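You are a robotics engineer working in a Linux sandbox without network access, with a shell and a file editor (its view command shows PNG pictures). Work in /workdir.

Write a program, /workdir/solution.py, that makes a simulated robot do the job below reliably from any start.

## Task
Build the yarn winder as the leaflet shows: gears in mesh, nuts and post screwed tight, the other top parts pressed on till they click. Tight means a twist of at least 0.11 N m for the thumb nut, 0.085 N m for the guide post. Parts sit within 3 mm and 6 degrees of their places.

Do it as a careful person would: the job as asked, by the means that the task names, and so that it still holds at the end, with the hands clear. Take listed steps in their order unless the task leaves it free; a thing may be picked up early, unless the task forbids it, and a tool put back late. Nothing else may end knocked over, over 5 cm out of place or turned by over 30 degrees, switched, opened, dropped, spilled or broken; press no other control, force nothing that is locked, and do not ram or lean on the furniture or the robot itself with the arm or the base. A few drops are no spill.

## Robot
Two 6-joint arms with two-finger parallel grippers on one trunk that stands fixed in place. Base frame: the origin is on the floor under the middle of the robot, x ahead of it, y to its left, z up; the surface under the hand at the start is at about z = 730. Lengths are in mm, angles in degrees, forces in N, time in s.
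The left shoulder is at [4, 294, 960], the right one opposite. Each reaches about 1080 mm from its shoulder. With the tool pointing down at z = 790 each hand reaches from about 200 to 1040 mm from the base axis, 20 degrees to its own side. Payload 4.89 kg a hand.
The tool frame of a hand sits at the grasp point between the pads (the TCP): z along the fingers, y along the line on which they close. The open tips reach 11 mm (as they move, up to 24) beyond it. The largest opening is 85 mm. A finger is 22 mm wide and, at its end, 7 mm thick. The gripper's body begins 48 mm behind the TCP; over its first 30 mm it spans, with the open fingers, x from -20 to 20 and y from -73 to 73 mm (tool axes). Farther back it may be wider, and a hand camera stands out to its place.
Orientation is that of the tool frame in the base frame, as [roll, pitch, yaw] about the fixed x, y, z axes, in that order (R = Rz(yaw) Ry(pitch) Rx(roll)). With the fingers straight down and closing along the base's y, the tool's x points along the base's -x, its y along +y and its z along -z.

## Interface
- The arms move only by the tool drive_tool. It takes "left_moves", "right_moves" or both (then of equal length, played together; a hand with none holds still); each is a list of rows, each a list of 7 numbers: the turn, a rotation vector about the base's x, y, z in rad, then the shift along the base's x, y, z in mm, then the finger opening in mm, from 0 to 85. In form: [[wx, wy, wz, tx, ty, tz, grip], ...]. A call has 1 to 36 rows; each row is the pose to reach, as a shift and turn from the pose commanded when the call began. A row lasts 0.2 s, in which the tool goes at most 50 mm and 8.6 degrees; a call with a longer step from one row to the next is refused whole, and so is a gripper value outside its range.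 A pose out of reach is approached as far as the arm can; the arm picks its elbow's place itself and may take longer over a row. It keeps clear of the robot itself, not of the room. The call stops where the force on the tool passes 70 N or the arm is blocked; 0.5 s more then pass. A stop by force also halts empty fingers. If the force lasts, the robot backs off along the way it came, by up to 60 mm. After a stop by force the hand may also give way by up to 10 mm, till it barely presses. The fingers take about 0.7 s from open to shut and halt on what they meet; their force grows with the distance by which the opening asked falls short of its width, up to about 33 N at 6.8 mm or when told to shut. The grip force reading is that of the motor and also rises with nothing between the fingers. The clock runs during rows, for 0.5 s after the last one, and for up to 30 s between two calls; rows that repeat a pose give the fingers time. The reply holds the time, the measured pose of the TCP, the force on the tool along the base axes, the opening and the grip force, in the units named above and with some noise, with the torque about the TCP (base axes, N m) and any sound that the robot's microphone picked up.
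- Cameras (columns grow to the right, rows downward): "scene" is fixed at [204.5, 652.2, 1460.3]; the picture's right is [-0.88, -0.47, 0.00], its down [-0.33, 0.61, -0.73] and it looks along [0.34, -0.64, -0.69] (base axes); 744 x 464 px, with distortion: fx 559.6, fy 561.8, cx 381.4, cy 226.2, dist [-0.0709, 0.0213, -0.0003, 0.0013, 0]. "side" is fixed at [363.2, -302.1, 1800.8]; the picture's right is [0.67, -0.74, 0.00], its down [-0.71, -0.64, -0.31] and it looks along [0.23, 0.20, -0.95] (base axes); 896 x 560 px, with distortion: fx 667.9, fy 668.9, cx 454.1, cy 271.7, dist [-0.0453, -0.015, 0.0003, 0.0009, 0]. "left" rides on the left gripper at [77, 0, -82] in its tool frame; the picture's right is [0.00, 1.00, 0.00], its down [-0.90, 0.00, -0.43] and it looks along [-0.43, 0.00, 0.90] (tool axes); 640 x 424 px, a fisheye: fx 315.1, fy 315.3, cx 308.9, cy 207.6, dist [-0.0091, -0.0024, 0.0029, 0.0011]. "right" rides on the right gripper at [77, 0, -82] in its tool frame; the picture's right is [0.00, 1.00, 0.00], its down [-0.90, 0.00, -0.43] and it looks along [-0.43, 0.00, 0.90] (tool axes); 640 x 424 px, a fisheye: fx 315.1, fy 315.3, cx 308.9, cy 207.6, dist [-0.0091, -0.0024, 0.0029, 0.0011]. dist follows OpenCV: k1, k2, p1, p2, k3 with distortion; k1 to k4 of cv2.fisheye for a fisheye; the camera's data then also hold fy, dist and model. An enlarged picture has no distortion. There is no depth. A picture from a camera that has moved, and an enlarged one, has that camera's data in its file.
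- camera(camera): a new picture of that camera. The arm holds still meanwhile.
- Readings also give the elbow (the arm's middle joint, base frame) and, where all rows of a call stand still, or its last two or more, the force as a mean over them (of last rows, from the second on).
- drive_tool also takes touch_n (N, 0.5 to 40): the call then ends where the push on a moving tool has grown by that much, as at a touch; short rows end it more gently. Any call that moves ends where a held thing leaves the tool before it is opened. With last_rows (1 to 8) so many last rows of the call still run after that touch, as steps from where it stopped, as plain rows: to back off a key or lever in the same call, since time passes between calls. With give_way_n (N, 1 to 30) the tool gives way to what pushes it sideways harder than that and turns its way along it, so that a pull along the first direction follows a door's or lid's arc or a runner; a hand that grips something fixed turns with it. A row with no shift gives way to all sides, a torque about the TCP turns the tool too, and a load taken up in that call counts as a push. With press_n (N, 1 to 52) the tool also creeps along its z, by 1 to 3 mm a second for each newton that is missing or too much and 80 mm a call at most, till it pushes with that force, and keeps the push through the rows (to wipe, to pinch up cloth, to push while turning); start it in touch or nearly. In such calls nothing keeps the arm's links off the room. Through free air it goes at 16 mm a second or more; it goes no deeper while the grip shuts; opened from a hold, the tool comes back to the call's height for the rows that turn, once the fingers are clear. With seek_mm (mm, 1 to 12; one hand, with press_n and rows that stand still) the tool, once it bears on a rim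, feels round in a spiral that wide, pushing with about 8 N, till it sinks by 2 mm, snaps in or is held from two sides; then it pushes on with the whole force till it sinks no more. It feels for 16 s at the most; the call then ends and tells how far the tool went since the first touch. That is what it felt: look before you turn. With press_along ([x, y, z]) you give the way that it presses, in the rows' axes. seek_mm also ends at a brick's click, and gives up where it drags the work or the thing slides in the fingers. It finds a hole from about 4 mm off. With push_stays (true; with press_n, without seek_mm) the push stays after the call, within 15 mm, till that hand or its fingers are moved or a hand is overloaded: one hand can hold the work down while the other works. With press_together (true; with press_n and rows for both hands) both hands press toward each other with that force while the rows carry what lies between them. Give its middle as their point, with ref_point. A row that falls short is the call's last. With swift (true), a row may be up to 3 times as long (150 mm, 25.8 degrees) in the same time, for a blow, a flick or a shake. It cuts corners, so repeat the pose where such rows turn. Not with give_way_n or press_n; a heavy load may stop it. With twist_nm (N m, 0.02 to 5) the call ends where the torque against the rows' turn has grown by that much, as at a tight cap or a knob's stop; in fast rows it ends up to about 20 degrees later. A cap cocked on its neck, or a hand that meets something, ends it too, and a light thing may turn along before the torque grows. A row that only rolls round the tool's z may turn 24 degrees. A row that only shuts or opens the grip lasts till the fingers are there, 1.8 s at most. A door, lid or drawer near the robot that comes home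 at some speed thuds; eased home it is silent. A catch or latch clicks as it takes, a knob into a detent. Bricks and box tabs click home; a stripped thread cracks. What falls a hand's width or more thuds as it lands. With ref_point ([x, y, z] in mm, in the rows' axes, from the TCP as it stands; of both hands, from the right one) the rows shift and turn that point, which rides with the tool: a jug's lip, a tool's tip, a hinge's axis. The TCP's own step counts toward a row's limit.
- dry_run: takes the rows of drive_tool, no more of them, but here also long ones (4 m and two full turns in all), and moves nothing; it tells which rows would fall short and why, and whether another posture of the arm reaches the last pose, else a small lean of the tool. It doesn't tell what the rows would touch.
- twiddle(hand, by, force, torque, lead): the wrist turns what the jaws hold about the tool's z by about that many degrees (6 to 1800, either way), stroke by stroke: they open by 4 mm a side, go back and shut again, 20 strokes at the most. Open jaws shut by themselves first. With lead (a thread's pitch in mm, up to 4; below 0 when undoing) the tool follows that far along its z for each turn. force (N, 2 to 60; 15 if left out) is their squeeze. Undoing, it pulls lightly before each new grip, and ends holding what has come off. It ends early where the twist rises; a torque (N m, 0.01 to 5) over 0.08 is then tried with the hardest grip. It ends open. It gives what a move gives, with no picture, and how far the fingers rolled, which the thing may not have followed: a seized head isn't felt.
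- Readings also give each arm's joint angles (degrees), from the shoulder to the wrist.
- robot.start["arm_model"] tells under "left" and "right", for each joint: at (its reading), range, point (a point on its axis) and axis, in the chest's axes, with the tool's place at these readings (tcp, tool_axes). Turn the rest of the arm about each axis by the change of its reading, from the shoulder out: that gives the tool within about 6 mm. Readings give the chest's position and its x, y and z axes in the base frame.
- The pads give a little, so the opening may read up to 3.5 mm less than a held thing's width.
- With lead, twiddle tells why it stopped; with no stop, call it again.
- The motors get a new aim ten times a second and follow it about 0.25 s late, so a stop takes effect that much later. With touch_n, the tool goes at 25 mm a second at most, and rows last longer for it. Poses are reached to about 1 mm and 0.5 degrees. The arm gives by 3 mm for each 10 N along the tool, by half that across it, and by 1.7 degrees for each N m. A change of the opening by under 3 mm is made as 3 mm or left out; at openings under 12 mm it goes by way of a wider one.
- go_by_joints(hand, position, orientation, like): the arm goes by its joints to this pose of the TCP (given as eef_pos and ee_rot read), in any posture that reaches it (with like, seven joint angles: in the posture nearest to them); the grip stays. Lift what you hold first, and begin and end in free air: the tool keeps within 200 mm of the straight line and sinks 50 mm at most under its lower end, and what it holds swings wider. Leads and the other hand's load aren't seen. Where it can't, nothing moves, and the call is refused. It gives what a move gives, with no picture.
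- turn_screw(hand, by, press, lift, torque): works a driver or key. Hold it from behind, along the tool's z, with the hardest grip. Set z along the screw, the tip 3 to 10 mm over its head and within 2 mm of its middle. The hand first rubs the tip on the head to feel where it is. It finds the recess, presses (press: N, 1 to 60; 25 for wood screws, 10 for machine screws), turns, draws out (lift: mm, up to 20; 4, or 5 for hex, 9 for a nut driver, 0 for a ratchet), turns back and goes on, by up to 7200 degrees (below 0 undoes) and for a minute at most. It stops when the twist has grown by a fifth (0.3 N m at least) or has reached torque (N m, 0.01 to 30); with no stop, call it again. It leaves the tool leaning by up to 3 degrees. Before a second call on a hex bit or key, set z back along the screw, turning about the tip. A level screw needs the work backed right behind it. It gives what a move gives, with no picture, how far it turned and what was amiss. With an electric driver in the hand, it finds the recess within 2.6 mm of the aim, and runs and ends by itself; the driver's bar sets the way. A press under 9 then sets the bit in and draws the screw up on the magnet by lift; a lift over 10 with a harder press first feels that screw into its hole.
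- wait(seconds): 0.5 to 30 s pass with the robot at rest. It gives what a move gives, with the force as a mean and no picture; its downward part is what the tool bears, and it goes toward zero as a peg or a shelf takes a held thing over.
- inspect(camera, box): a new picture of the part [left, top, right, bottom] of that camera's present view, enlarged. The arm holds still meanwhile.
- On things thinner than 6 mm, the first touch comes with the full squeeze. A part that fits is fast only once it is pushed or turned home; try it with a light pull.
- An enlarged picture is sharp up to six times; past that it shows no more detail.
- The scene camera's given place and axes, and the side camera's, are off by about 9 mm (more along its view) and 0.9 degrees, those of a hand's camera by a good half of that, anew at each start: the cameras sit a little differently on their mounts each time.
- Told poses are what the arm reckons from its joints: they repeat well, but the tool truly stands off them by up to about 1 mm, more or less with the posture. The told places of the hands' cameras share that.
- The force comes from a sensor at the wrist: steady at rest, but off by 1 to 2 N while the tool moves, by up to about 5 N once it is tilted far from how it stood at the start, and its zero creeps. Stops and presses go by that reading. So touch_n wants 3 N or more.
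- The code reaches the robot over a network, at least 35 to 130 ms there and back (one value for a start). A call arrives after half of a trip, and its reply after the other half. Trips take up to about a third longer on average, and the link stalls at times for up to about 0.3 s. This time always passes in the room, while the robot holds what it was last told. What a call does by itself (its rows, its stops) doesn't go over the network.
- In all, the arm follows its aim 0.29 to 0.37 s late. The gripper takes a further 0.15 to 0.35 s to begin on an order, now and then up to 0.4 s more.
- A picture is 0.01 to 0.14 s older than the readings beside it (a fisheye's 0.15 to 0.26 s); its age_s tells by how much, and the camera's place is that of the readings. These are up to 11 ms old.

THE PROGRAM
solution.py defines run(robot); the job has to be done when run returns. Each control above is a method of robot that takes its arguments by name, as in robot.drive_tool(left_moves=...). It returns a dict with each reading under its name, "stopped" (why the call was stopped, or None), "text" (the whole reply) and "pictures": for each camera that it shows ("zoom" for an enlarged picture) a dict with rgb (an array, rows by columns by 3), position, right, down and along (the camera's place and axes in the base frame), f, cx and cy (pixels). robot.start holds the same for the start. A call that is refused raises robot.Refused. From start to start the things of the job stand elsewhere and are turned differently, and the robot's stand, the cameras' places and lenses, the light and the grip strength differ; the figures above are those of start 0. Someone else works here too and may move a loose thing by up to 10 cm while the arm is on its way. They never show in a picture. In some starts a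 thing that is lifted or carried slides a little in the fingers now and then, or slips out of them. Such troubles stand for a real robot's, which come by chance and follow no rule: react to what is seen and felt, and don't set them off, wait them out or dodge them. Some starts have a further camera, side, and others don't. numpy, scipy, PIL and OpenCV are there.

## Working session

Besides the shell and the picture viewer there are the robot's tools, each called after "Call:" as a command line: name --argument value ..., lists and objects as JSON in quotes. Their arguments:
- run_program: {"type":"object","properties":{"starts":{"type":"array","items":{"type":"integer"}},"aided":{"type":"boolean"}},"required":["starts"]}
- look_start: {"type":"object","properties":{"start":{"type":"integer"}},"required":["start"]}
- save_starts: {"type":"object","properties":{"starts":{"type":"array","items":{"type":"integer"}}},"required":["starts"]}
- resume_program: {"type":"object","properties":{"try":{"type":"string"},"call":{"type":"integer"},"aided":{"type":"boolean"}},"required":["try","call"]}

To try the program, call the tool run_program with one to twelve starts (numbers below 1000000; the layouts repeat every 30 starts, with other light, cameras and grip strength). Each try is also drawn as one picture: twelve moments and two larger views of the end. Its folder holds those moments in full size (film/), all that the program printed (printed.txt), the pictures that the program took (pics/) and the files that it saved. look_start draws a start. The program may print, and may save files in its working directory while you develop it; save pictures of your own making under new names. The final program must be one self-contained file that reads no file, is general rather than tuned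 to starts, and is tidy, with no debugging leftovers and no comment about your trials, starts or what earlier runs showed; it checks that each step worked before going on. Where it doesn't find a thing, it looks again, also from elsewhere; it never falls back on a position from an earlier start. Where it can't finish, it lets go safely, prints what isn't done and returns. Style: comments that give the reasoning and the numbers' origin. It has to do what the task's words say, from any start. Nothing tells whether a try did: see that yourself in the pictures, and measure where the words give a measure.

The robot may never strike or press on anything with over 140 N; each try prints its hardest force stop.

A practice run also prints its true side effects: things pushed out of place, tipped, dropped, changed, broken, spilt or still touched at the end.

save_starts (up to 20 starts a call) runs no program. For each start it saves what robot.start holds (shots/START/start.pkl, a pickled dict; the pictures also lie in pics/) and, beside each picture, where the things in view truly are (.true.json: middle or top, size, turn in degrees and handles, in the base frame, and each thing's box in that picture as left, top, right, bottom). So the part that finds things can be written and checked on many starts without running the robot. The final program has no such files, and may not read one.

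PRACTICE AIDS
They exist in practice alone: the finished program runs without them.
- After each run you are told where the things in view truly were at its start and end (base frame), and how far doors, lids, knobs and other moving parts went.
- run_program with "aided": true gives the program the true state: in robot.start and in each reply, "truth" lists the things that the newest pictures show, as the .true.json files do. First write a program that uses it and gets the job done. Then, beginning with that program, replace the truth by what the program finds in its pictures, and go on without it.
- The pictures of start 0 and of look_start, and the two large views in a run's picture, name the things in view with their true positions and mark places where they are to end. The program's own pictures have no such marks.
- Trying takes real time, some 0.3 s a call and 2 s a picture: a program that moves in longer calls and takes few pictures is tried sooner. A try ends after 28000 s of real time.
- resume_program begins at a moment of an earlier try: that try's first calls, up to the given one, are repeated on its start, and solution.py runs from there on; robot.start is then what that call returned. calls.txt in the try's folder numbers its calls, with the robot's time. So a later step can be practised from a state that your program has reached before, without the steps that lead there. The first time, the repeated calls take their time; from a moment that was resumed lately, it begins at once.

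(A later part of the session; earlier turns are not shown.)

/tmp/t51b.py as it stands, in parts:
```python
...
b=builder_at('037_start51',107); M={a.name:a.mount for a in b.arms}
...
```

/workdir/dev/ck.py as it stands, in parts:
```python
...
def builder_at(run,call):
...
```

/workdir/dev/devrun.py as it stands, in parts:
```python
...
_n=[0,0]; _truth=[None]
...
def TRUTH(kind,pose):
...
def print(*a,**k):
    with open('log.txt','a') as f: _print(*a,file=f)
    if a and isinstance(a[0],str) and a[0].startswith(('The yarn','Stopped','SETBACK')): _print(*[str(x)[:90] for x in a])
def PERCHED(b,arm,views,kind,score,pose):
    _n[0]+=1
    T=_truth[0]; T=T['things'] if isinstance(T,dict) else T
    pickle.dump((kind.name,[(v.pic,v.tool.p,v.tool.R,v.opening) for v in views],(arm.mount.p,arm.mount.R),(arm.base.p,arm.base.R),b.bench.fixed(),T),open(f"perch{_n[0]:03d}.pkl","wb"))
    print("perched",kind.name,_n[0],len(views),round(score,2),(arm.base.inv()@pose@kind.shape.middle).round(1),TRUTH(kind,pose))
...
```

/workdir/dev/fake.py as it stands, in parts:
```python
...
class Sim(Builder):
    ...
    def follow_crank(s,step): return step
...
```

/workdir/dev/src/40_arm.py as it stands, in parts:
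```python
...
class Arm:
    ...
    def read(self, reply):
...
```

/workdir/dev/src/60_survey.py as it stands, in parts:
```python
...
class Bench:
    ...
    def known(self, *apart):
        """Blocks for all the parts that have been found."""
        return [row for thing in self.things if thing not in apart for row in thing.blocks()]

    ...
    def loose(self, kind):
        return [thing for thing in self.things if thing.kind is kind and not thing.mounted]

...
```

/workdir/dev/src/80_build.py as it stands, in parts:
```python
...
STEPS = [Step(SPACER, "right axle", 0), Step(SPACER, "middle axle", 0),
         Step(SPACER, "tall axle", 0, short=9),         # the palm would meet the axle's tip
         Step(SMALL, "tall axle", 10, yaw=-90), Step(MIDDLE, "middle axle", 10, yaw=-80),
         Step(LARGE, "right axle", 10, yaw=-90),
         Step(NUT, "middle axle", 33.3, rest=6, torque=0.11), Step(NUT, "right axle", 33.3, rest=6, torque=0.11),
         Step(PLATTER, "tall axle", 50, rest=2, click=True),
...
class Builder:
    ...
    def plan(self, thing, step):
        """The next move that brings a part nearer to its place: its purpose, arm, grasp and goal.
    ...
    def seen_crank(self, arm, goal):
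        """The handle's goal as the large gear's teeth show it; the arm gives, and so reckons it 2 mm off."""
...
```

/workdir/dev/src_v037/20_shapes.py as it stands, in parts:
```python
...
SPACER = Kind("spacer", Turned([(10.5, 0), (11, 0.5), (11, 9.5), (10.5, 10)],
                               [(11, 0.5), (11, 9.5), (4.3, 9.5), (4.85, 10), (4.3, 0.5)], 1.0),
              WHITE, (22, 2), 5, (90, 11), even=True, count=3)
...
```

```bash
cd /workdir && sed -n 361,720p dev/src/80_build*
```

```text
        return purpose, *plan[1:]

    # -- Handling -------------------------------------------------------------------------------
    def approach(self, thing, step):
        """Bring a hand to just short of a part and measure the part from there; gives the plan."""
        if (thing.lying or not thing.kind.even) and not thing.perched:
            self.locate(self.viewpoint(thing.middle, 215), thing)
        for _ in range(3):
            purpose, arm, planned, goal = self.plan(thing, step)
            print("plan", purpose, arm.name, tuple(planned.way), round(planned.opening), goal.p.round())  # dev
            thing.pose = expected = planned.tool @ planned.hold
            arm.jaws(planned.opening)
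            self.go(arm, planned.hover)
            self.locate(arm, thing)
            if angle_between(thing.pose.axis, expected.axis) > 20:
                continue
            for _, grasp in self.planner(arm, thing).grasps(thing.kind, thing.pose, [planned.way]):
                if grasp.tool.apart(planned.tool) < 8 and grasp.tool.askew(planned.tool) < 0.3:
                    return purpose, arm, grasp, goal
        raise Setback(f"the {thing.kind.name} isn't seen the same way twice")

    def pick_up(self, arm, thing, grasp):
        """Take a part from just short of it; the last 30 mm go by touch, in case it has been moved."""
        if arm.asked != grasp.opening:
            arm.jaws(grasp.opening)
        arm.move(grasp.hover, grasp.tool + -30 * grasp.tool.axis, settle=0)
        if arm.move(grasp.tool, touch_n=6) and arm.tool.apart(grasp.tool) > 2.5:
            arm.move(grasp.hover)
            self.lose(thing, "has something in the fingers' way")
        reached = arm.tool
        gripped = arm.shut_on(grasp.width)
        print("grip", round(arm.opening, 1), round(grasp.width, 1), arm.reply[arm.name + "_gripper_force"], (reached.p - grasp.tool.p).round(1), arm.reply[arm.name + "_wrist_force"])  # dev
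        if not gripped:
            arm.jaws(grasp.opening)
            arm.move(grasp.hover)
            self.lose(thing, "isn't what the jaws shut on")
        # The pads centre the part between them; else it sits as it lay.
        hold = reached.inv() @ thing.pose
        arm.held, arm.hold = thing, hold + (grasp.hold.p[1] - hold.p[1]) * Y
        if thing.perched:
            arm.move(arm.tool + 60 * Z, touch_n=15)         # off any pin that it has dropped onto
        else:
            arm.move(arm.tool + 14 * Z)
        self.check_hold(arm)

    def check_hold(self, arm):
        """See how the part sits in the jaws now, as it may have slid or be gone; gives whether it is seen."""
        thing, kind = arm.held, arm.held.kind
        if arm.emptied:
            thing.pose, arm.held = arm.tool @ arm.hold, None
            self.lose(thing, "slipped from the fingers")
        view = arm.look(arm.tool @ arm.hold @ kind.shape.middle, max(kind.radius, kind.height / 2) + 14)
        pose, support = fit_held(view, kind, view.tool @ arm.hold)
        HOLD(arm, view, pose, support)  # dev
        if support < 0.25:
            return False
        # Across the pads their own centring is surer than the picture.
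        arm.hold = view.tool.inv() @ pose
        arm.hold = arm.hold + -(arm.hold @ kind.shape.middle)[1] * Y
        return True

    def set_down(self, arm, goal):
        """Put the held part on the table in this pose."""
        thing = arm.held
        self.go(arm, (goal + 20 * Z) @ arm.hold.inv())
        self.check_hold(arm)
        tool = goal @ arm.hold.inv()
        arm.move(tool + 14 * Z, settle=0)
        arm.move(tool + -10 * Z, step=3, touch_n=3.5)
        print("set down", (arm.tool.p - tool.p).round(1), arm.reply["stopped"] is not None, arm.reply[arm.name + "_wrist_force"])  # dev
        thing.pose, thing.perched = goal, goal is thing.pose and thing.perched
        self.release(arm)

    def release(self, arm):
        """Open the hand and draw it back along its fingers."""
        arm.held = None
        arm.jaws(arm.width + 14)
        arm.move(arm.tool + -BACK * arm.tool.axis)

    # -- Putting together -----------------------------------------------------------------------
    def put_on(self, arm, step, goal):
        """Bring the held part over its pin and lower it as far as it goes under a light push."""
        above = goal + (step.length + 8) * Z
        self.go(arm, above @ arm.hold.inv())
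        for attempt in range(3):
            if not self.check_hold(arm):
                raise Setback(f"the {step.kind.name} sits askew in the fingers")
            arm.sounds.clear()
            arm.move(above @ arm.hold.inv())
            if self.lower(arm, step, goal, 3 + 2 * attempt):
                return
            arm.move(arm.tool + (step.length + 8 - arm.height_over(goal)) * Z, touch_n=25)
            arm.move(above @ arm.hold.inv())
        raise Setback(f"the {step.kind.name} doesn't go onto its pin")

    def lower(self, arm, step, goal, seek):
        """Lower the held part along its pin, feeling for the way where it sticks; gives whether it is down."""
        arm.move(arm.tool + (step.short - 3 - arm.height_over(goal)) * Z, step=4, touch_n=6)
        for attempt in range(3):
            left = arm.height_over(goal)
            print("put on", step.name, arm.name, (goal.inv() @ arm.tool @ arm.hold).p.round(2), arm.reply["stopped"], arm.reply[arm.name + "_wrist_force"])  # dev
            if left < step.rest + SEATED or attempt == 2 or arm.emptied:
                break
            if isinstance(step.kind.shape, Gear) and left < 12:
                # It stands tooth on tooth: rocked by a third of a tooth each way, it drops in.
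                angles = step.kind.period / 3 * np.sin(np.linspace(0, 2 * np.pi, 25))
                arm.drive([arm.tool.turned(turn(Z, a), goal.p) for a in angles], press_n=5, press_along=[0, 0, -1])
            else:
                arm.drive([arm.tool] * 2, press_n=8, press_along=[0, 0, -1], seek_mm=seek)
        return left < step.rest + SEATED and not arm.emptied

    def centre(self, arm, step, goal, left):
        """Stand the open hand upright round a part that is on its pin, `left` over its seat."""
        width, height = step.kind.grip
        if arm.asked < width + 6:
            arm.jaws(width + 10)
        arm.move(Pose(goal @ ((left + height + fingertip(width)) * Z), upright(arm.tool.R)), touch_n=8)
        arm.hold = arm.tool.inv() @ (goal + left * Z)

    def screw(self, arm, step, goal):
        """Turn the part down till it is tight; gives whether it is. The hand ends open."""
        left = arm.height_over(goal)
        if angle_between(arm.tool.axis, -Z) > 1.5 or np.linalg.norm((arm.tool.p - goal.p)[:2]) > 1.2:
            self.centre(arm, step, goal, left)
        # From the first touch the twist rises by a hundredth of a N m for each degree, so a part
        # that only just has its twist would be loose after a nudge: it gets 2.2 times as much.
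        twist, tight = 2.2 * step.torque, False
        for _ in range(8):
            reply = arm.read(arm.call("twiddle", hand=arm.name, by=1800, lead=PITCH, torque=twist))
            arm.asked = arm.opening
            print("twiddle", (goal.inv() @ arm.tool @ arm.hold).p.round(2), reply["fingers rolled"], reply["stopped"], np.degrees(lean_and_yaw(arm.tool.R)[0]).round(1))  # dev
            # A pad that catches can feign the twist once; a part that is home gives it again.
            before, tight = tight, "torque asked" in (reply["stopped"] or "")
            if before and tight:
                return True
            if reply["stopped"] and not tight:
                twist = max(0.85 * twist, 1.4 * step.torque)        # the pads can't hold that much
            left = max(0.0, left - PITCH * abs(reply["fingers rolled"]) / 360)
            self.centre(arm, step, goal, left)
        return False

    def press(self, arm, forces):
        """Press down with these forces in turn until the part clicks; gives whether it has."""
        for force in forces:
            if "snap" not in arm.sounds:
                arm.drive([arm.tool] * 8, press_n=force, press_along=[0, 0, -1])
                print("press", force, arm.tool.p.round(2), arm.reply["stopped"], arm.reply[arm.name + "_wrist_force"])  # dev
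        for _ in range(3):
            if arm.force[2] > 4:
                arm.move(arm.tool + 0.3 * (arm.force[2] - 2) * Z)       # ease off: the arm gives 3 mm per 10 N
        return "snap" in arm.sounds

    def push(self, arm, step, goal):
        """Press on the part's top with the fingertips, which can't slip as the pads do."""
        kind, start = step.kind, arm.tool
        arm.jaws(max(0, 2 * kind.shape.radii[-1] - 14))         # the 7 mm tips end at its rim
        top = Pose(goal @ ((kind.height + fingertip(arm.asked)) * Z), upright(arm.tool.R))
        arm.move(top + 12 * Z)
        arm.move(top + -2 * Z, step=3, touch_n=5)
        clicked = self.press(arm, (20, 27, 34, 40))             # push fits take 30 N at the most
        arm.move(start)
        arm.jaws(kind.grip[0] + 10)
        return clicked

    def seen_height(self, arm, step, goal):
        """How far over its seat the picture shows a part on its pin; None if it isn't clear."""
        kind = step.kind
        view = arm.look(goal @ kind.shape.middle, max(kind.radius, kind.height / 2) + 16)
        pose, support = fit_mounted(view, kind, goal, min(step.length, 16), self.bench.fixed())
        print("seen", step.name, (goal.inv() @ pose).p.round(2), round(heading((goal.inv() @ pose).R[:, 0]), 1), round(support, 2), TRUTH(kind, pose))  # dev
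        DEBUG(view, kind.shape, pose, "seen")  # dev
        return pose.p[2] - goal.p[2] if support > 0.25 else None

    def let_go(self, arm, step, goal):
        """Open the hand and lift it off the part on its pin."""
        arm.held = None
        arm.jaws(step.kind.grip[0] + 10)
        arm.move(Pose([*arm.tool.p[:2], goal.p[2] + max(step.kind.height, step.length) + 42], arm.tool.R))

    def fasten(self, arm, step, goal):
        """Screw or press the part home, let go of it, and see that it is down."""
        thing, kind = arm.held, step.kind
        # The pads begin to slip along a part at 16 to 20 N, and that would twist the eye out of line.
        forces = (13,) if kind is EYE else (14, 19)
        for _ in range(3):
            fast = self.screw(arm, step, goal) if step.torque else not step.click or self.press(arm, forces)
            if kind is HANDLE:
                goal = self.wind_back(arm, goal)
            self.let_go(arm, step, goal)
            if step.click and not fast:
                fast = self.push(arm, step, goal)
            if kind is HANDLE:
                goal = self.seen_crank(arm, goal)
            left = self.seen_height(arm, step, goal)
            # The task allows 3 mm, which along the crank's circle are 5.6 degrees.
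            astray = np.linalg.norm((goal.p - arm.base @ PINS[step.pin])[:2])
            down = (left is None or left < 3) and astray < 2
            if not (fast and down):
                self.centre(arm, step, goal, max(step.short, step.rest if left is None else left))
                if not arm.shut_on(kind.grip[0]):
                    self.let_go(arm, step, goal)
                    self.lose(thing, "isn't on its pin")
                arm.held = thing
                if not down:
                    self.lower(arm, step, goal, 2)
                    continue
                self.pull(arm, step)
                self.let_go(arm, step, goal)
            thing.pose, thing.mounted = goal, True
            return
        self.let_go(arm, step, goal)
        thing.pose, thing.mounted = goal, True
        raise Failure(f"the {kind.name} is on its pin, but doesn't go home")

    def pull(self, arm, step):
        """Try with a light pull a part that is down but hasn't been felt to take hold."""
        thing = arm.held
        if arm.move(arm.tool + (step.length + 8) * Z, step=1.5, touch_n=6):
            print("pull held", arm.reply["stopped"], arm.reply[arm.name + "_wrist_force"])  # dev
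            return
        if thing.kind.even:
            # Its ends look alike, but the catch is in one of them: it was on its head.
            thing.pose, arm.hold, thing.tried = flipped(thing.kind, thing.pose), flipped(thing.kind, arm.hold), True
        raise Setback(f"the {thing.kind.name} doesn't take hold on its pin")

    def follow_crank(self, step):
        """The handle's step with the crank pin where it is now: work on the axles turns the gears."""
        gear = next(thing for thing in self.bench.things if thing.kind is LARGE)
        arm = self.viewpoint(gear.middle + 36 * Z, 180)
        view = arm.look(gear.middle, 62)
        gear.pose = Pose(gear.pose.p, fit_mounted(view, LARGE, find_crank(view, gear.pose, 3), 1, [])[0].R)
        DEBUG(view, LARGE.shape, gear.pose, "crank")  # dev
        step = copy.copy(step)
        step.place = PINS["right axle"] * [1, 1, 0] + arm.base.R.T @ gear.pose.R @ CRANK + step.place[2] * Z
        print("crank", round(heading(gear.pose.R[:, 0]), 1), step.place.round(1), TRUTH(LARGE, gear.pose))  # dev
        return step

    def wind_back(self, arm, goal):
        """With the handle on its pin, turn the crank outward again; gives the handle's new goal."""
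        axle, start = arm.base @ PINS["right axle"], arm.tool
        crank = (start @ arm.hold.p - axle) * [1, 1, 0]
        angle = wrap(heading(arm.base @ PINS["crank pin"] - axle) - heading(crank))
        if abs(angle) > 1.5:
            angles = np.r_[np.linspace(0, angle, 3 + int(abs(angle) / 6))[1:], angle]
            arm.drive([start + (turn(Z, a) @ crank - crank) for a in angles], touch_n=10)
            print("wound", round(angle, 1), arm.reply["stopped"], arm.reply[arm.name + "_wrist_force"])  # dev
        return goal + (arm.tool @ arm.hold.p - goal.p) * [1, 1, 0]

    def seen_crank(self, arm, goal):
        """The handle's goal as the large gear's teeth show it; the arm gives, and so reckons it 2 mm off."""
        axle = arm.base @ (PINS["right axle"] * [1, 1, 0] + 10 * Z)
        gear = Pose(axle, turn(Z, heading(goal.p - axle)))
        view = arm.look(axle + 10 * Z, 62)
        gear = fit_mounted(view, LARGE, gear, 1, Thing(HANDLE, goal).blocks())[0]
        print("teeth", round(heading((arm.base.inv() @ gear).R[:, 0]), 1), TRUTH(LARGE, gear))  # dev
        DEBUG(view, LARGE.shape, gear, "teeth")  # dev
        return goal + (axle + gear.R @ CRANK - goal.p) * [1, 1, 0]

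    def screw_in_place(self, thing, step):
        """Tighten a part that has dropped onto its thread, which doesn't let it be lifted off again."""
        thing.pose = self.bench.base @ Pose(step.place + step.rest * Z)
        plan = self.plan_mount(thing, step)
        if plan is None:
            self.lose(thing, "can't be taken where it lies")
        _, arm, grasp, goal = plan
        arm.jaws(grasp.opening)
        self.go(arm, grasp.hover)
        self.centre(arm, step, goal, step.rest)
        arm.held = thing
        self.fasten(arm, step, goal)

    def mount(self, step):
        """Carry out one step of the leaflet."""
        if step.pin == "crank pin":
            step = self.follow_crank(step)
        if not self.bench.loose(step.kind):
            self.look_for(step.kind, self.bench.base.p)
        if not self.bench.loose(step.kind):
            raise Setback(f"no {step.kind.name} is to be seen")
        thing = min(self.bench.loose(step.kind), key=lambda thing: np.linalg.norm(thing.middle - self.bench.base.p))
        offset = thing.middle - self.bench.base @ (step.place + step.kind.shape.middle)
        if np.linalg.norm(offset[:2]) < 3:
            # It has dropped onto its own pin.
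            if step.torque:
                return self.screw_in_place(thing, step)
            if not step.click and offset[2] < 4:
                thing.mounted = True
                return
        for _ in range(5):
            purpose, arm, grasp, goal = self.approach(thing, step)
            self.pick_up(arm, thing, grasp)
            if purpose == "mount":
                self.put_on(arm, step, goal)
                CHECKPOINT(self, "put")  # dev
                return self.fasten(arm, step, goal)
            self.set_down(arm, goal)
        raise Setback(f"the {step.kind.name} doesn't stay standing")

    # -- Setbacks -------------------------------------------------------------------------------
    def free_hands(self):
        """Put back what a hand still holds where it was taken from."""
        for arm in self.arms:
            if arm.held:
                arm.jaws(arm.asked)
                self.check_hold(arm)
                self.set_down(arm, arm.held.pose)

    def persist(self, action, *arguments):
        """Do something; after a setback free the hands, find what is lost and try again."""
        for attempt in range(ATTEMPTS):
            self.setbacks = attempt
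            try:
                self.free_hands()
                while self.lost:
                    thing = self.lost.pop()
                    self.look_for(thing.kind, thing.middle)
                return action(*arguments)
            except (Setback, *UNREADABLE) as setback:
                print("SETBACK", setback)  # dev
                if not isinstance(setback, Setback): print("SETBACK", __import__("traceback").format_exc())  # dev
                reason = str(setback)
        raise Failure(reason)

    def withdraw(self):
        """Leave the hands empty and well clear of the winder."""
        with contextlib.suppress(Setback, *UNREADABLE):
            self.free_hands()
        for arm in self.arms:
            with contextlib.suppress(Setback):
                if arm.held:
                    # With no way back to its place, the part is lowered till something bears it.
                    arm.move(Pose([*arm.tool.p[:2], arm.table], arm.tool.R), step=4, touch_n=4)
                    self.release(arm)
                if self.bench:
                    self.park(arm)


def run(robot):
    builder, left = Builder(robot), list(STEPS)
    try:
        builder.persist(builder.survey)
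        CHECKPOINT(builder, "survey")  # dev
        while left:
            builder.persist(builder.mount, left[0])
            CHECKPOINT(builder, left[0].name)  # dev
            left.pop(0)
        print("The yarn winder is built.")
    except Failure as failure:
        print(f"Stopped because {failure}. Not done: {', '.join(step.name for step in left)}.")
    finally:
        builder.withdraw()
```

```bash
cd /workdir && cat dev/devrun.py dev/build.sh dev/final.sh dev/lib.py dev/ck.py dev/r2.py dev/resume.sh
```

```text
import pickle,time
_n=[0,0]; _truth=[None]
TN={'spacer':'gear spacer','platter':'yarn platter'}
def TRUTH(kind,pose):
    T=_truth[0]
    if not T: return ''
    T=T['things'] if isinstance(T,dict) else T
    c=pose@(kind.shape.middle+(4*Z if kind is LARGE else 0.5*Z if kind is EYE else 0))
    ts=[t for t in T if t['name']==TN.get(kind.name,kind.name)]
    if not ts: return 'T:none'
    t=min(ts,key=lambda t:np.linalg.norm(t['centre']-c))
    return f"T:{(np.array(t['centre'])-c).round(1)} tilt {t['tilt']}/{angle_between(pose.axis,Z):.0f} yaw {t['yaw']}/{heading(pose.R[:,0]):.0f}"
def HOLD(arm,view,fitted,support):
    pose=view.tool@arm.hold; kind=arm.held.kind
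    print("hold",kind.name,round(support,2),((fitted@kind.shape.middle-pose@kind.shape.middle)@arm.tool.R).round(2),np.degrees(Rotation.from_matrix(fitted.R@pose.R.T).as_rotvec()@arm.tool.R).round(1),round(arm.opening,1),TRUTH(kind,fitted),'dbg',_n[0]+1)
    DEBUG(view,kind.shape,fitted)
def DEBUG(view,shape,pose,tag=""):
    im=view.pic['rgb'].copy()
    for u,v in view.contour(shape,pose)[1]: cv2.circle(im,(int(round(u*8)),int(round(v*8))),8,(255,0,255),-1,cv2.LINE_AA,3)
    _n[0]+=1; cv2.imwrite(f"dbg{_n[0]:03d}{tag}.jpg",im[...,::-1])
    pickle.dump((view.pic,view.tool.p,view.tool.R,view.cam.p,view.cam.R,view.opening,pose.p,pose.R),open(f"dbg{_n[0]:03d}{tag}.pkl","wb"))
def enc(o):
    if isinstance(o,Kind): return ('K',o.name)
    if isinstance(o,(Pose,Thing,Bench)): return ('O',type(o).__name__,{k:enc(v) for k,v in o.__dict__.items()})
    if isinstance(o,list): return [enc(v) for v in o]
    return o
def dec(o):
    if isinstance(o,tuple) and len(o) and isinstance(o[0],str):
        if o[0]=='K': return [k for k in KINDS if k.name==o[1]][0]
        if o[0]=='O':
            c=globals()[o[1]]; x=c.__new__(c); x.__dict__.update({k:dec(v) for k,v in o[2].items()}); return x
    if isinstance(o,list): return [dec(v) for v in o]
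    return o
def CHECKPOINT(b,tag):
    arms=[{k:(b.bench.things.index(v) if k=='held' and v else enc(v)) for k,v in a.__dict__.items() if k not in('robot','reply')} for a in b.arms]
    pickle.dump((enc(b.bench),arms),open(f"ck{_n[1]}.pkl","wb")); print("== checkpoint",tag,"call",_n[1],"cpu",round(time.process_time()),flush=True)
def RESTORE(robot):
    b=Builder(Counted(robot)); _n[1]=CALL
    R=b.arms[0].robot; R.start={'pictures':{n:R.camera(camera=n)['pictures'][n] for n in('left','right')}}
    bench,arms=pickle.loads(CK); b.bench=dec(bench)
    if isinstance(b.bench.pins,dict): b.bench.pins=list(b.bench.pins.values())
    for a,d in zip(b.arms,arms):
        for k,v in d.items():
            if k not in('tool','opening'): setattr(a,k,b.bench.things[v] if k=='held' and v is not None else dec(v))
    return b
def GO_ON(b,last=None):
    for step in STEPS[sum(t.mounted for t in b.bench.things):last]:
        b.persist(b.mount,step); CHECKPOINT(b,step.name)
    b.withdraw()
class Counted:
    def __init__(s,r): s._r=r
    def __getattr__(s,k):
        f=getattr(s._r,k)
        if k in('start','Refused'): return f
        def g(**a):
            _n[1]+=1; r=f(**a)
            if r.get('truth') and k in('camera','inspect'): _truth[0]=r['truth']
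            if r.get('heard'): print('   [',_n[1],'heard',r['heard'],']')
            if r.get('stopped') and k=='drive_tool' and not('touch_n' in a or 'press_n' in a) or 'left the tool' in (r.get('stopped') or ''): print('   [',_n[1],'stopped',r['stopped'],r['left_eef_pos'],r['right_eef_pos'],']')
            return r
        return g
def SHOW(r,tag=""):
    print("##",tag,r["text"].replace("\n"," | ")[:900])
def STATE(a,tag=""):
    r=a.reply; print("##",tag,"t",r["clock"],"p",a.tool.p.round(2),"yaw",round(lean_and_yaw(a.tool.R)[1],1),"lean",np.degrees(lean_and_yaw(a.tool.R)[0]).round(1),"F",r[a.name+"_wrist_force"],"T",r[a.name+"_torque"],"open",a.opening,r[a.name+"_gripper_force"],"stop",r["stopped"])
_print=print
def print(*a,**k):
    with open('log.txt','a') as f: _print(*a,file=f)
    if a and isinstance(a[0],str) and a[0].startswith(('The yarn','Stopped','SETBACK')): _print(*[str(x)[:90] for x in a])
def PERCHED(b,arm,views,kind,score,pose):
    _n[0]+=1
    T=_truth[0]; T=T['things'] if isinstance(T,dict) else T
    pickle.dump((kind.name,[(v.pic,v.tool.p,v.tool.R,v.opening) for v in views],(arm.mount.p,arm.mount.R),(arm.base.p,arm.base.R),b.bench.fixed(),T),open(f"perch{_n[0]:03d}.pkl","wb"))
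    print("perched",kind.name,_n[0],len(views),round(score,2),(arm.base.inv()@pose@kind.shape.middle).round(1),TRUTH(kind,pose))
_run=run
def run(robot): _run(Counted(robot))
_drive=Arm.drive
def drive(self,poses,**o):
    before=self.tool
    try: r=_drive(self,poses,**o)
    except Setback as e:
        print("REFUSED",self.name,before.p.round(),poses[0].p.round(),round(np.degrees(np.linalg.norm(Rotation.from_matrix(poses[0].R@before.R.T).as_rotvec())),1),len(poses)); raise
    d=np.linalg.norm(self.tool.p-poses[-1].p); a=np.degrees(np.linalg.norm(Rotation.from_matrix(poses[-1].R@self.tool.R.T).as_rotvec()))
    if not r['stopped'] and 'press_n' not in o and (d>4 or a>2):
        print("SHORT",_n[1],self.name,round(d),round(a,1),'from',before.p.round(),'at',self.tool.p.round(),'to',poses[-1].p.round(),'lean',np.degrees(lean_and_yaw(poses[-1].R)[0]).round(),'yaw',round(lean_and_yaw(poses[-1].R)[1]),r[self.name+'_joint angles'],r[self.name+'_elbow'],'|',r['text'][:400].split('clock')[0])
    return r
Arm.drive=drive
#!/bin/bash
# usage: build.sh [extra files]
cd /workdir; cat dev/src/[0-8]*.py "$@" > solution.py; python3 -m py_compile solution.py
#!/bin/bash
# final build: no dev hooks, dev lines stripped
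cd /workdir; cat dev/src/[0-8]*.py | grep -v '# dev$' > solution.py; python3 -m py_compile solution.py
import glob,pickle,sys,json
for _f in sorted(glob.glob('/workdir/dev/src/[0-8]*.py')): exec(compile(open(_f).read(),_f,'exec'))
def tool_of(pic,p):
    u,s,v=np.linalg.svd(np.stack([pic['right'],pic['down'],pic['along']],1))
    return Pose(p,u@v@CAMERA.R.T)
def draw(view,shape,pose,im=None,col=(255,0,255),hidden=()):
    im=view.pic['rgb'].copy() if im is None else im
    for u,v in view.contour(shape,pose,hidden)[1]: cv2.circle(im,(int(round(u*8)),int(round(v*8))),6,col,-1,cv2.LINE_AA,3)
    return im
def sheet(ims,f,w=4,sz=None):
    if sz: ims=[cv2.resize(i,sz,interpolation=cv2.INTER_AREA) for i in ims]
    while len(ims)%w: ims.append(ims[0]*0)
    cv2.imwrite(f,np.vstack([np.hstack(ims[i:i+w]) for i in range(0,len(ims),w)])[...,::-1])
def dbg(run,n):
    f=glob.glob(f'/workdir/runs/{run}/dbg{n:03d}*.pkl')[0]
    pic,tp,tR,cp,cR,op,p,R=pickle.load(open(f,'rb'))
    tool=Pose(tp,tR); return View(pic,tool,tool.inv()@Pose(cp,cR),op),Pose(p,R)
import sys,re,time,types
exec(open('/workdir/dev/ds.py').read())
exec(open('/workdir/dev/devrun.py').read().split('def CHECKPOINT')[0])
def builder_at(run,call):
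    bench,arms=pickle.load(open(f'/workdir/runs/{run}/ck{call}.pkl','rb'))
    b=Builder.__new__(Builder); b.bench=dec(bench); b.lost=[]; b.spread=0.0; b.arms=[]
    for d in arms:
        a=Arm.__new__(Arm)
        for k,v in d.items(): setattr(a,k,b.bench.things[v] if k=='held' and v is not None else dec(v))
        b.arms.append(a)
    return b
def run(robot): GO_ON(RESTORE(robot))
#!/bin/bash
# usage: resume.sh RUN CALL script  : embeds the checkpoint
cd /workdir
python3 - "$@" <<'EOP'
import sys,base64
d=open(f"/workdir/runs/{sys.argv[1]}/ck{sys.argv[2]}.pkl","rb").read()
open("/tmp/ck.py","w").write(f"import base64,io\nCK=base64.b64decode({base64.b64encode(d)!r})\nCALL={sys.argv[2]}\n")
EOP
dev/build.sh dev/devrun.py /tmp/ck.py "$3"
```

```bash
cd /workdir && cat dev/fake.py dev/perch.py dev/ds2.py dev/inject.py dev/rep.py; ls /tmp/*.py; cat /tmp/t51b.py; cat /tmp/par.py; nproc
```

```text
exec(open('/workdir/dev/ds.py').read())
import time,collections
def DEBUG(*a): pass
def CHECKPOINT(*a): pass
def TRUTH(*a): return ''
_print=print
LOG=[]
def print(*a): LOG.append(' '.join(map(str,a)))
class FakeArm(Arm):
    def __init__(s,name):
        s.name,s.side=name,1 if name=='left' else -1
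        s.mount=CAMERA; s.park=Pose([380,400*s.side,1080],DOWN); s.asked=s.opening=85.; s.held=s.hold=None; s.tool=s.park
        s.reply=collections.defaultdict(lambda:None); s.calls=0; s.sounds=['snap']; s.path=0
    def drive(s,poses,**o):
        s.calls+=1; s.tool=poses[-1]
        if not s.held: s.opening=s.asked
        return s.reply
    def jaws(s,o):
        s.asked=o; s.opening=o; s.calls+=1
    def shut_on(s,w): s.asked=w-9; s.opening=s.width=w; s.calls+=1; return True
class Sim(Builder):
    def __init__(s,bench):
        s.arms=[FakeArm('left'),FakeArm('right')]; s.bench=bench; s.lost=[]; s.spread=0; s.chance=np.random.default_rng(0)
        for a in s.arms: a.base=bench.base
    def locate(s,arm,thing): pass
    def check_hold(s,arm,*a): return True
    def screw(s,*a): return True
    def press(s,arm,f): return not (arm.held and arm.held.kind is SPOOL and not arm.held.tried)
    def push(s,*a): return False
    def seen_height(s,*a): return 0
    def follow_crank(s,step): return step
    def lose(s,thing,why): raise Setback(why)
def layout(s,seed=0):
    """truth layout s; seed>0 re-turns parts and permutes stand offset"""
    rng=np.random.default_rng(seed*100+s)
    T=truth(s); kit=[t for t in T if t['name'] in NAMES]
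    bob=min([t['centre'] for t in T if 'bobbin' in t['name']],key=lambda c:c[0]+c[1],default=None)
    base=BASES[s] if s in BASES else np.array([bob[0]+65,bob[1]-513])
    base=Pose([*base,750])
    lf=[t for t in T if t['name']=='yarn winder leaflet']
    if s in LEAF: leaflet=LEAF[s]
    elif lf: leaflet=Pose([lf[0]['centre'][0]-96.5,lf[0]['centre'][1],730],turn(Z,lf[0]['yaw']+90))
    else:
        rel=np.array([t['centre'] for t in kit])[:,:2]-base.p[:2]
        opts=[(x,y) for y in (50,20,80,0,104) for x in (190,202,230,300) if not ((rel[:,0]>x-35)&(abs(rel[:,1]-y)<245)).any()]
        leaflet=base@Pose([*min(opts,key=lambda o:o[0]),-20])
    b=Bench(base,leaflet,528,396)
    for t in kit:
        k=NAMES[t['name']]; yaw=t['yaw'] if not seed else rng.uniform(-180,180)
        if t['tilt']>45: R=turn(Z,yaw)@turn(Y,k.rest[0]); p=np.r_[t['centre'][:2],730+k.rest[1]]
        else: R=turn(Z,yaw); p=np.r_[t['centre'][:2],730+k.height/2]
        th=Thing(k,Pose(p-R@k.shape.middle,R))
        for _ in range(300):
            if clearance(th.balls(),b.obstacles())>0.5: break
            th.pose=th.pose.turned(turn(Z,rng.uniform(0,360)),p)
        b.things.append(th)
    for t in T:
        if t['name'] not in NAMES and t['name']!='yarn winder leaflet':
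            c=t['centre']; b.strangers.append(block(Pose([c[0],c[1],738],turn(Z,t['yaw'])),[-t['size'][0]/2,-t['size'][1]/2,-8],[t['size'][0]/2,t['size'][1]/2,max(35,t['size'][2])]))
    return b
import os
if not os.path.exists('/workdir/dev/bases.pkl'):
    B,L={},{}
    for s in range(12):
        m,vs=load(s); B[s]=m['left'][1].p[:2]; l=find_leaflet([v for t,a,v in vs if t=='survey'][-1],m['left'][1]); L[s]=(l.p,l.R)
    pickle.dump((B,L),open('/workdir/dev/bases.pkl','wb'))
BASES,LEAF=pickle.load(open('/workdir/dev/bases.pkl','rb')); LEAF={s:Pose(*v) for s,v in LEAF.items()}
def play(s,seed=0,verbose=False):
    b=Sim(layout(s,seed)); LOG.clear(); t=time.process_time(); fails=[]
    for step in STEPS:
        if not any(t.kind is step.kind and not t.mounted for t in b.bench.things): fails.append('absent '+step.name); continue
        try:
            try: b.mount(step)
            except Setback as e:
                if 'take hold' not in str(e): raise
                b.free_hands(); b.mount(step)
        except Setback as e:
            th=[t for t in b.bench.things if t.kind is step.kind and not t.mounted]; th=min(th,key=lambda t:np.linalg.norm(t.middle-b.bench.base.p))
            fails.append(f"{step.name}: {e} rel {(th.middle-b.bench.base.p)[:2].round()} abs {th.middle[:2].round()} dir {heading(th.pose.axis):.0f}")
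            th.pose=step.poses(b.bench.base)[0]; th.mounted=True
            for a in b.arms: a.held=None; a.tool=a.park
    shifts=sum('plan shift' in l for l in LOG)
    _print(s,seed,'calls',sum(a.calls for a in b.arms),'shifts',shifts,'cpu',round(time.process_time()-t),fails,flush=True)
    if verbose: _print('\n'.join(LOG))
    return b
if __name__=='__main__':
    for seed in eval(sys.argv[2]):
        for s in eval(sys.argv[1]): play(s,seed,len(sys.argv)>3)
exec(open('/workdir/dev/lib.py').read())
import time
TN={'spacer':'gear spacer','platter':'yarn platter'}
def loadp(f):
    name,vs,m,b,fixed,T=pickle.load(open(f,'rb'))
    kind=[k for k in KINDS if k.name==name][0]; base=Pose(*b)
    views=[View(pic,Pose(p,R),Pose(*m),op) for pic,p,R,op in vs]
    ts=[t for t in T if t['name']==TN.get(name,name)]
    ts=[(base.inv()@np.array(t['centre'],float),t['tilt']) for t in ts]
    ts=[(c,t) for c,t in ts if -115<c[0]<115 and -170<c[1]<225 and clearance(np.r_[base@c,0][None],fixed[6:])>0]
    return kind,views,base,fixed,ts
def test(f,show=None):
    kind,views,base,fixed,ts=loadp(f); t=time.process_time()
    score,pose=fit_perched(views,kind,base,fixed)
    c=base.inv()@pose@kind.shape.middle
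    print(f[14:],kind.name,round(score,2),c.round(1),round(angle_between(pose.axis,Z)),'truth',[((x-c).round(1).tolist(),tl) for x,tl in ts],round(time.process_time()-t,1),flush=True)
    if show is not None:
        for v in views[:8:2]:
            im=draw(v,kind.shape,pose); u=v.project(base@(ts[0][0] if ts else c)).astype(int); h=130
            im=np.pad(im,((h,h),(h,h),(0,0))); u=np.clip(u,0,v.size-1); show.append(im[u[1]:u[1]+2*h,u[0]:u[0]+2*h])
if __name__=='__main__':
    ims=[]
    for f in sys.argv[1:]: test(f if f.startswith('/') else '/workdir/'+f,ims)
    sheet(ims,'/tmp/o.png',8 if len(ims)>12 else 4,(200,200) if len(ims)>12 else None)
exec(open('/workdir/dev/ds.py').read())
exec(open('/workdir/dev/devrun.py').read().split('def CHECKPOINT')[0])
from PIL import Image
import os
def pic_of(f):
    p=json.load(open(f[:-4]+'.json')); p['rgb']=np.array(Image.open(f).convert('RGB')); return p
def view_of(f,mount,op=85):
    p=pic_of(f); t=tool_of(p,[0,0,0]); t=Pose(np.array(p['position'])-t.R@CAMERA.p,t.R); return View(p,t,mount,op)
def survey_of(run):
    d=f'/workdir/runs/{run}'; ck=min(glob.glob(d+'/ck*.pkl'),key=lambda f:int(re.findall(r'ck(\d+)',f)[0]))
    bench,arms=pickle.load(open(ck,'rb')); views=[]
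    for a in arms:
        fs=sorted(glob.glob(d+f"/pics/*_{a['name']}.png"),key=lambda f:int(os.path.basename(f).split('_')[0]))
        views+=[view_of(f,dec(a['mount'])) for f in fs if int(os.path.basename(f).split('_')[0])>15][:3]
    return dec(arms[0]['base']),views
def bench2(run):
    base,sv=survey_of(run)
    lf=find_leaflet(sv[-1],base) or find_leaflet(sv[0],base); u=Bench(base,lf,2000,2000)
    b=Bench(base,lf,*[table_edge(sv,base,w,u.room[:3]+u.winder) for w in(-Y,-X)]); b.start_over(sv); return b,sv
def judge(run):
    b,sv=bench2(run); s=int(run.split('start')[1]); T=[t for t in truth(s if os.path.exists(f'/workdir/shots/{s}') else s%30) if t['name'] in NAMES]; bad=[]
    for th in b.things:
        d=min([np.linalg.norm(np.array(t['centre'][:2])-th.middle[:2]) for t in T if NAMES[t['name']] is th.kind],default=-1)
        if d>9: bad.append((th.kind.name,round(d)))
    near=[((r[:2]-b.base.p[:2]).round().astype(int).tolist(),(2*r[12:14]).round().astype(int).tolist()) for r in b.strangers if np.linalg.norm(r[:2]-b.base.p[:2])<480]
    return run,[k.name for k in KINDS if b.missing(k)],bad,len(b.strangers),near
if __name__=='__main__':
    from multiprocessing import Pool
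    cv2.setNumThreads(1)
    runs=[os.path.basename(r) for g in sys.argv[1:] for r in sorted(glob.glob('/workdir/runs/'+g))]
    with Pool(2) as p:
        for r in p.imap(judge,runs): print(*r)
# dev only: let parts drop over the winder at random
_travel=Builder.travel
_rng=[None]; _dropped=collections.Counter()
def travel(self,arm,goal):
    if _rng[0] is None: _rng[0]=np.random.default_rng(int(abs(arm.tool.p).sum()*10)%100000+SEED)
    rng=_rng[0]
    if arm.held and self.bench and clearance(np.r_[goal.p[:2],740,0][None],self.bench.winder)<0 and _dropped[arm.held.kind.name]<(2 if arm.held.kind is NUT else 1) and rng.random()<P_DROP.get(arm.held.kind,0.8):
        _dropped[arm.held.kind.name]+=1
        load=placed(arm.hold,Thing(arm.held.kind,Pose([0,0,0])).balls())
        corners=self.planner(arm).route(arm.tool,goal,arm.opening,load)
        if corners:
            poses=[p for a,b in zip([arm.tool]+corners,corners) for p in glide(arm.side,a,b,8,8)]
            over=[i for i,p in enumerate(poses) if clearance(np.r_[p.p[:2],740,0][None],self.bench.winder)<12]
            i=over[-1] if rng.random()<0.3 else rng.choice(over)
            way=poses[:i+1]; way=way[::-1][::1][::-1]
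            for k in range(0,len(way),20): arm.drive(way[k:k+20]+([way[-1]] if k+20>=len(way) else []))
            print("INJECT",arm.held.kind.name,(arm.base.inv()@arm.tool@arm.hold).p.round())
            a=arm.asked; arm.jaws(arm.width+8); 
            arm.move(arm.tool+25*Z); arm.jaws(a)
            raise Setback("injected")
    return _travel(self,arm,goal)
Builder.travel=travel
def rep(name,*pairs):
    p='/workdir/dev/src/'+name
    s=open(p).read()
    for a,b in zip(pairs[::2],pairs[1::2]):
        if isinstance(a,tuple):
            i=s.index(a[0]); j=s.index(a[1],i) if a[1] else len(s); s=s[:i]+b+s[j:]
        else:
            assert a in s,('missing',a); assert s.count(a)==1,('many',a); s=s.replace(a,b)
    open(p,'w').write(s)
/tmp/a.py
/tmp/an.py
/tmp/b.py
/tmp/c1.py
/tmp/ce.py
/tmp/ck.py
/tmp/e.py
/tmp/e1.py
/tmp/far.py
/tmp/fk.py
/tmp/h.py
/tmp/n.py
/tmp/p.py
/tmp/par.py
/tmp/r3.py
/tmp/r4.py
/tmp/s1.py
/tmp/t.py
/tmp/t51.py
/tmp/t51b.py
/tmp/t54.py
/tmp/v.py
__name__='x'
exec(open('/workdir/dev/ds2.py').read()); exec(open('/workdir/dev/ck.py').read())
b=builder_at('037_start51',107); M={a.name:a.mount for a in b.arms}
V=[view_of(f'/workdir/runs/037_start51/pics/{n}.png',M[n.split('_')[1]]) for n in '190_left 192_left 194_left 198_right 200_right 202_right'.split()]
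b.bench.start_over(V); print([k.name for k in KINDS if b.bench.missing(k)])
print([ (r[:3].round().tolist(),(2*r[12:15]).round().tolist()) for r in b.bench.strangers if np.linalg.norm(r[:2]-b.bench.base.p[:2])<480])
for v in V:
  for s in find_spots(v,b.bench.table,b.bench.fixed()+b.bench.room+[b.bench.floor],b.bench.base.p[0]+b.bench.row):
    if np.linalg.norm(s.frame.p[:2]-[580,-140])<70: print(s.frame.p.round(),s.size.round(),s.colour.round(2))
SEED=2; P_DROP={k:0 for k in KINDS}; P_DROP[NUT]=0.35; P_DROP[POST]=0.3
2
```

```bash
cd /workdir && python3 - <<'EOF'
p='dev/devrun.py'; s=open(p).read()
i=s.index('def PERCHED'); j=s.index('_run=run')
s=s[:i]+'''def PERCHED(b,views,kind,low,high,score,pose):
    _n[0]+=1
    T=_truth[0]; T=T['things'] if isinstance(T,dict) else T
    bench=b.bench
    pickle.dump((kind.name,[(v.pic,v.tool.p,v.tool.R,v.cam.p,v.cam.R,v.opening) for v in views],low,high,bench.winder+bench.pins+bench.known()+bench.room,T),open(f"perchB{_n[0]:03d}.pkl","wb"))
    print("perched",kind.name,_n[0],len(views),round(score,2),(pose@kind.shape.middle).round(1),TRUTH(kind,pose))
'''+s[j:]
s=s.replace("if isinstance(b.bench.pins,dict): b.bench.pins=list(b.bench.pins.values())","b.bench.__dict__.setdefault('neighbours',[])")
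open(p,'w').write(s)
p='dev/ck.py'; s=open(p).read()
s=s.replace("b.spread=0.0;","b.setbacks=0; b.bench.__dict__.setdefault('neighbours',[]);")
open(p,'w').write(s)
p='dev/fake.py'; s=open(p).read()
s=s.replace("s.spread=0;","s.setbacks=0;")
s=s.replace("    def follow_crank(s,step): return step","    def follow_crank(s,step): return step\n    def seen_crank(s,arm,goal): return goal")
open(p,'w').write(s)
EOF
cat dev/ds.py; cat /tmp/t54.py; dev/build.sh dev/devrun.py && time python3 /tmp/t51b.py
```

```text
exec(open('/workdir/dev/lib.py').read())
def load(s,run='007'):
    d=pickle.load(open(f'/workdir/runs/{run}_start{s}/data.pkl','rb'))
    mounts={t[1]:(Pose(t[2],t[3]),Pose(t[4],t[5])) for t in d if t[0]=='mount'}
    views=[(t[0],t[1],View(t[2],Pose(t[3],t[4]),mounts[t[1]][0],t[5])) for t in d if t[0]!='mount']
    return mounts,views
import re,ast
NAMES={'gear spacer':SPACER,'large gear':LARGE,'middle gear':MIDDLE,'small gear':SMALL,'thumb nut':NUT,'crank handle':HANDLE,'yarn platter':PLATTER,'winding cone':CONE,'tension spool':SPOOL,'guide post':POST,'guide eye':EYE}
sys.path.insert(0,'/workdir/dev'); from stats import truth
def bench_of(s):
    m,vs=load(s); base=m['left'][1]
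    sv=[v for t,a,v in vs if t=='survey']
    lf=find_leaflet(sv[-1],base)
    hid=[block(base,[*BASE_LOW,-20],[*BASE_HIGH,0]),block(lf@BOARD,[0,-210,0],[3,210,303]),block(lf,[0,-210,0],[193,210,3])]
    b=Bench(base,lf,table_edge(sv,base,-Y,hid),table_edge(sv,base,-X,hid))
    b.start_over(sv); return b,sv,[k for k in KINDS if b.missing(k)]
def plan_view(b,sz=0.4):
    im=np.full((int(1000*sz),int(1600*sz),3),255,np.uint8)
    def px(p): return np.stack([(850-p[...,1])*sz,(1250-p[...,0])*sz],-1)
    def box(row,col):
        c=np.array(list(itertools.product((-1,1),repeat=3)))*row[12:15]@row[3:12].reshape(3,3).T+row[:3]
        cv2.polylines(im,[cv2.convexHull(px(c).astype(np.int32))],True,col)
    for r in b.room+b.winder: box(r,(0,0,0))
    for r in b.strangers: box(r,(255,0,0) if r[14]>100 else (255,150,0))
    for t in b.things:
        for r in t.blocks(): box(r,(0,0,255))
    return im
exec(open('/workdir/dev/ck.py').read())
b=builder_at('037_start54',63); step=STEPS[1]
thing=min(b.bench.loose(SPACER),key=lambda t:np.linalg.norm(t.middle-b.bench.base.p)); print(thing.middle, thing.pose.axis, b.bench.table,[a.table for a in b.arms])
for arm in b.arms:
    P=b.planner(arm,thing)
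    gs=P.grasps(SPACER,thing.pose,ways_to_hold(thing,'mount')[0]); print(arm.name,len(gs),[round(c,1) for c,_ in gs[:5]])
    g=Grasp(SPACER,thing.pose,Way(0,0),14,arm.table)
    print(' gap at grasp',P.gap(g.tool,g.opening),posture(arm.side,g.tool) is not None, posture(arm.side,g.hover) is not None)
    out=[]
    for pose in step.poses(arm.base):
        tool=pose@g.hold.inv(); out.append((round(heading(tool.R[:,0])),[round(P.gap(tool+r*Z,32),1) for r in np.linspace(0,step.length+8,4)]))
    print(out)
    for ways in ways_to_hold(thing,'shift'):
        gs=P.grasps(SPACER,thing.pose,ways); print('  shift',len(gs),[(round(c,1),tuple(g.way)[:3]) for c,g in gs[:5]])
   took thumb nut False 0.59 [859. 214. 736.] 
   took thumb nut False 0.56 [902.  -9. 736.] 
   took thumb nut False 0.55 [918. -88. 736.] 
   took platter False 0.52 [633. 239. 737.] 
   took crank handle False 0.4 [ 788. -274.  740.] 
   took guide post False 0.38 [958. 230. 739.] 
   took winding cone False 0.36 [638.  56. 752.] 
   took guide eye False 0.36 [818. 143. 738.] 
   took small gear False 0.34 [ 608. -120.  754.] 
   took tension spool False 0.35 [ 810. -204.  741.] 
   took middle gear False 0.32 [ 706. -324.  740.] 
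   took large gear True 0.3 [ 552. -165.  740.] 
[]
[]
[ 571. -159.  737.] [136. 101.] [-0.39  0.73  0.02]
[ 566. -125.  737.] [126.  62.] [-0.64  0.44  0.  ]
[ 620. -108.  737.] [24. 44.] [-0.8  -0.29  0.41]
[ 574. -156.  737.] [142. 101.] [-0.32  0.64  0.03]
real	0m19.719s
user	0m18.546s
sys	0m1.498s
```

```bash
cd /workdir && cat > /tmp/t54b.py <<'EOF'
exec(open('/workdir/dev/ck.py').read())
b=builder_at('037_start54',63); step=STEPS[1]
thing=min(b.bench.loose(SPACER),key=lambda t:np.linalg.norm(t.middle-b.bench.base.p)); print(thing.middle, thing.pose.axis, b.bench.table,[a.table for a in b.arms])
for _ in range(3):
    t=time.process_time()
    purpose,arm,grasp,goal=b.plan(thing,step); print(purpose,arm.name,tuple(grasp.way),goal.p.round(),round(time.process_time()-t,1))
    if purpose=='mount': break
    thing.pose=goal
EOF
python3 /tmp/t54b.py; time python3 dev/ds2.py '028_*' '035_*' '037_*' 2>&1 | grep -v "took" | cut -c1-220
```

```text
[1035.63325562 -383.995585    735.05861034] [0. 0. 1.] 730.0586103444773 [np.float64(730.0586103444773), np.float64(729.3479913178647)]
shift right (30, -26, 0, False, False) [ 605. -267.  729.] 0.6
mount right (0, 0, 0, False, False) [ 770. -133.  749.] 0.4
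 platter False 0.51 [520. -12. 738.] 
028_start33 [] [] 0 []
028_start34 [] [] 4 [([190, 287], [26, 30]), ([126, -418], [22, 18]), ([130, -416], [24, 22]), ([189, 287], [32, 28])]
028_start36 [] [] 6 [([-78, 38], [26, 24]), ([-77, 41], [32, 24]), ([-78, 40], [32, 22]), ([-77, 36], [32, 26]), ([-78, 38], [36, 20]), ([-77, 38], [28, 22])]
028_start37 [] [] 5 [([-244, 201], [20, 22]), ([-245, 205], [28, 26]), ([-48, -172], [23, 22]), ([-47, -170], [22, 20]), ([-48, -169], [24, 20])]
028_start38 [] [('guide eye', 10)] 3 [([79, 411], [28, 32]), ([79, 411], [28, 26]), ([77, 408], [36, 26])]
028_start43 [] [] 2 [([-113, -124], [24, 22]), ([-114, -126], [20, 22])]
028_start44 [] [('small gear', 9)] 2 [([256, 376], [26, 32]), ([259, 374], [36, 22])]
028_start46 [] [] 7 [([-245, -59], [22, 20]), ([-245, -58], [22, 20]), ([132, 452], [28, 28]), ([140, 129], [26, 33]), ([-241, -60], [24, 22]), ([143, 119], [38, 26]), ([144, 126], [28, 28])]
028_start47 [] [] 2 [([145, 238], [26, 28]), ([143, 240], [32, 26])]
028_start48 [] [] 3 [([174, 397], [24, 26]), ([181, 399], [26, 28]), ([181, 398], [38, 26])]
028_start71 [] [] 2 [([-174, -108], [24, 22]), ([-174, -108], [23, 25])]
028_start78 [] [] 0 []
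035_start60 [] [('guide eye', 13)] 2 [([0, 444], [28, 30]), ([2, 444], [29, 29])]
035_start61 [] [] 2 [([224, 365], [26, 30]), ([222, 364], [37, 27])]
035_start62 [] [] 10 [([93, -40], [26, 22]), ([159, 136], [26, 34]), ([160, 136], [28, 34]), ([91, -40], [26, 37]), ([162, 136], [30, 28]), ([-170, -393], [25, 25]), ([90, -43], [30, 28]), ([161, 125], [26, 18]), ([91, -
035_start63 [] [] 4 [([-255, 251], [30, 28]), ([-256, 249], [22, 24]), ([198, -271], [22, 26]), ([198, -269], [26, 24])]
035_start64 [] [] 2 [([128, -415], [23, 29]), ([132, -417], [22, 24])]
035_start65 [] [('platter', 12)] 5 [([-269, -119], [24, 24]), ([-272, -119], [24, 22]), ([-249, 228], [23, 30]), ([-250, 228], [28, 26]), ([-272, -120], [20, 22])]
035_start66 [] [('guide eye', 11)] 0 []
035_start67 [] [] 5 [([-245, 205], [30, 24]), ([-244, 206], [28, 26]), ([73, 352], [28, 32]), ([73, 352], [26, 28]), ([72, 349], [34, 26])]
035_start68 [] [] 0 []
035_start69 [] [] 4 [([-208, -170], [26, 22]), ([215, 415], [28, 30]), ([-208, -172], [22, 20]), ([212, 415], [40, 26])]
035_start70 [] [] 8 [([14, 443], [34, 16]), ([17, 440], [22, 24]), ([21, 442], [28, 26]), ([49, -357], [22, 22]), ([50, -356], [24, 22]), ([187, -299], [22, 24]), ([49, -354], [26, 22]), ([186, -298], [22, 26])]
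035_start72 [] [] 3 [([-123, -82], [22, 23]), ([-123, -82], [24, 20]), ([-124, -83], [24, 23])]
037_start20 [] [] 5 [([143, 117], [26, 34]), ([141, 118], [28, 34]), ([143, 117], [30, 28]), ([142, 116], [37, 26]), ([143, 114], [28, 28])]
037_start50 [] [] 2 [([149, 313], [26, 30]), ([147, 315], [32, 30])]
037_start51 [] [] 0 []
037_start52 [] [] 5 [([-152, 424], [36, 26]), ([-152, 427], [29, 26]), ([237, -295], [22, 24]), ([-146, 417], [30, 24]), ([234, -293], [23, 30])]
037_start53 [] [] 0 []
037_start54 [] [] 1 [([267, -235], [22, 24])]
037_start55 [] [] 2 [([162, 148], [26, 32]), ([160, 148], [28, 30])]
037_start56 [] [] 3 [([82, 65], [24, 20]), ([84, 67], [22, 22]), ([83, 66], [22, 20])]
037_start57 [] [] 7 [([92, 148], [28, 22]), ([92, 150], [22, 20]), ([-102, -60], [17, 30]), ([86, 149], [27, 30]), ([189, -367], [22, 22]), ([88, 148], [30, 26]), ([188, -367], [20, 25])]
037_start58 [] [] 0 []
037_start59 [] [] 5 [([-200, -105], [22, 22]), ([-201, -103], [18, 22]), ([-199, -105], [25, 23])]
037_start80 [] [] 0 []
real	4m27.799s
user	7m39.397s
sys	1m5.441s
```

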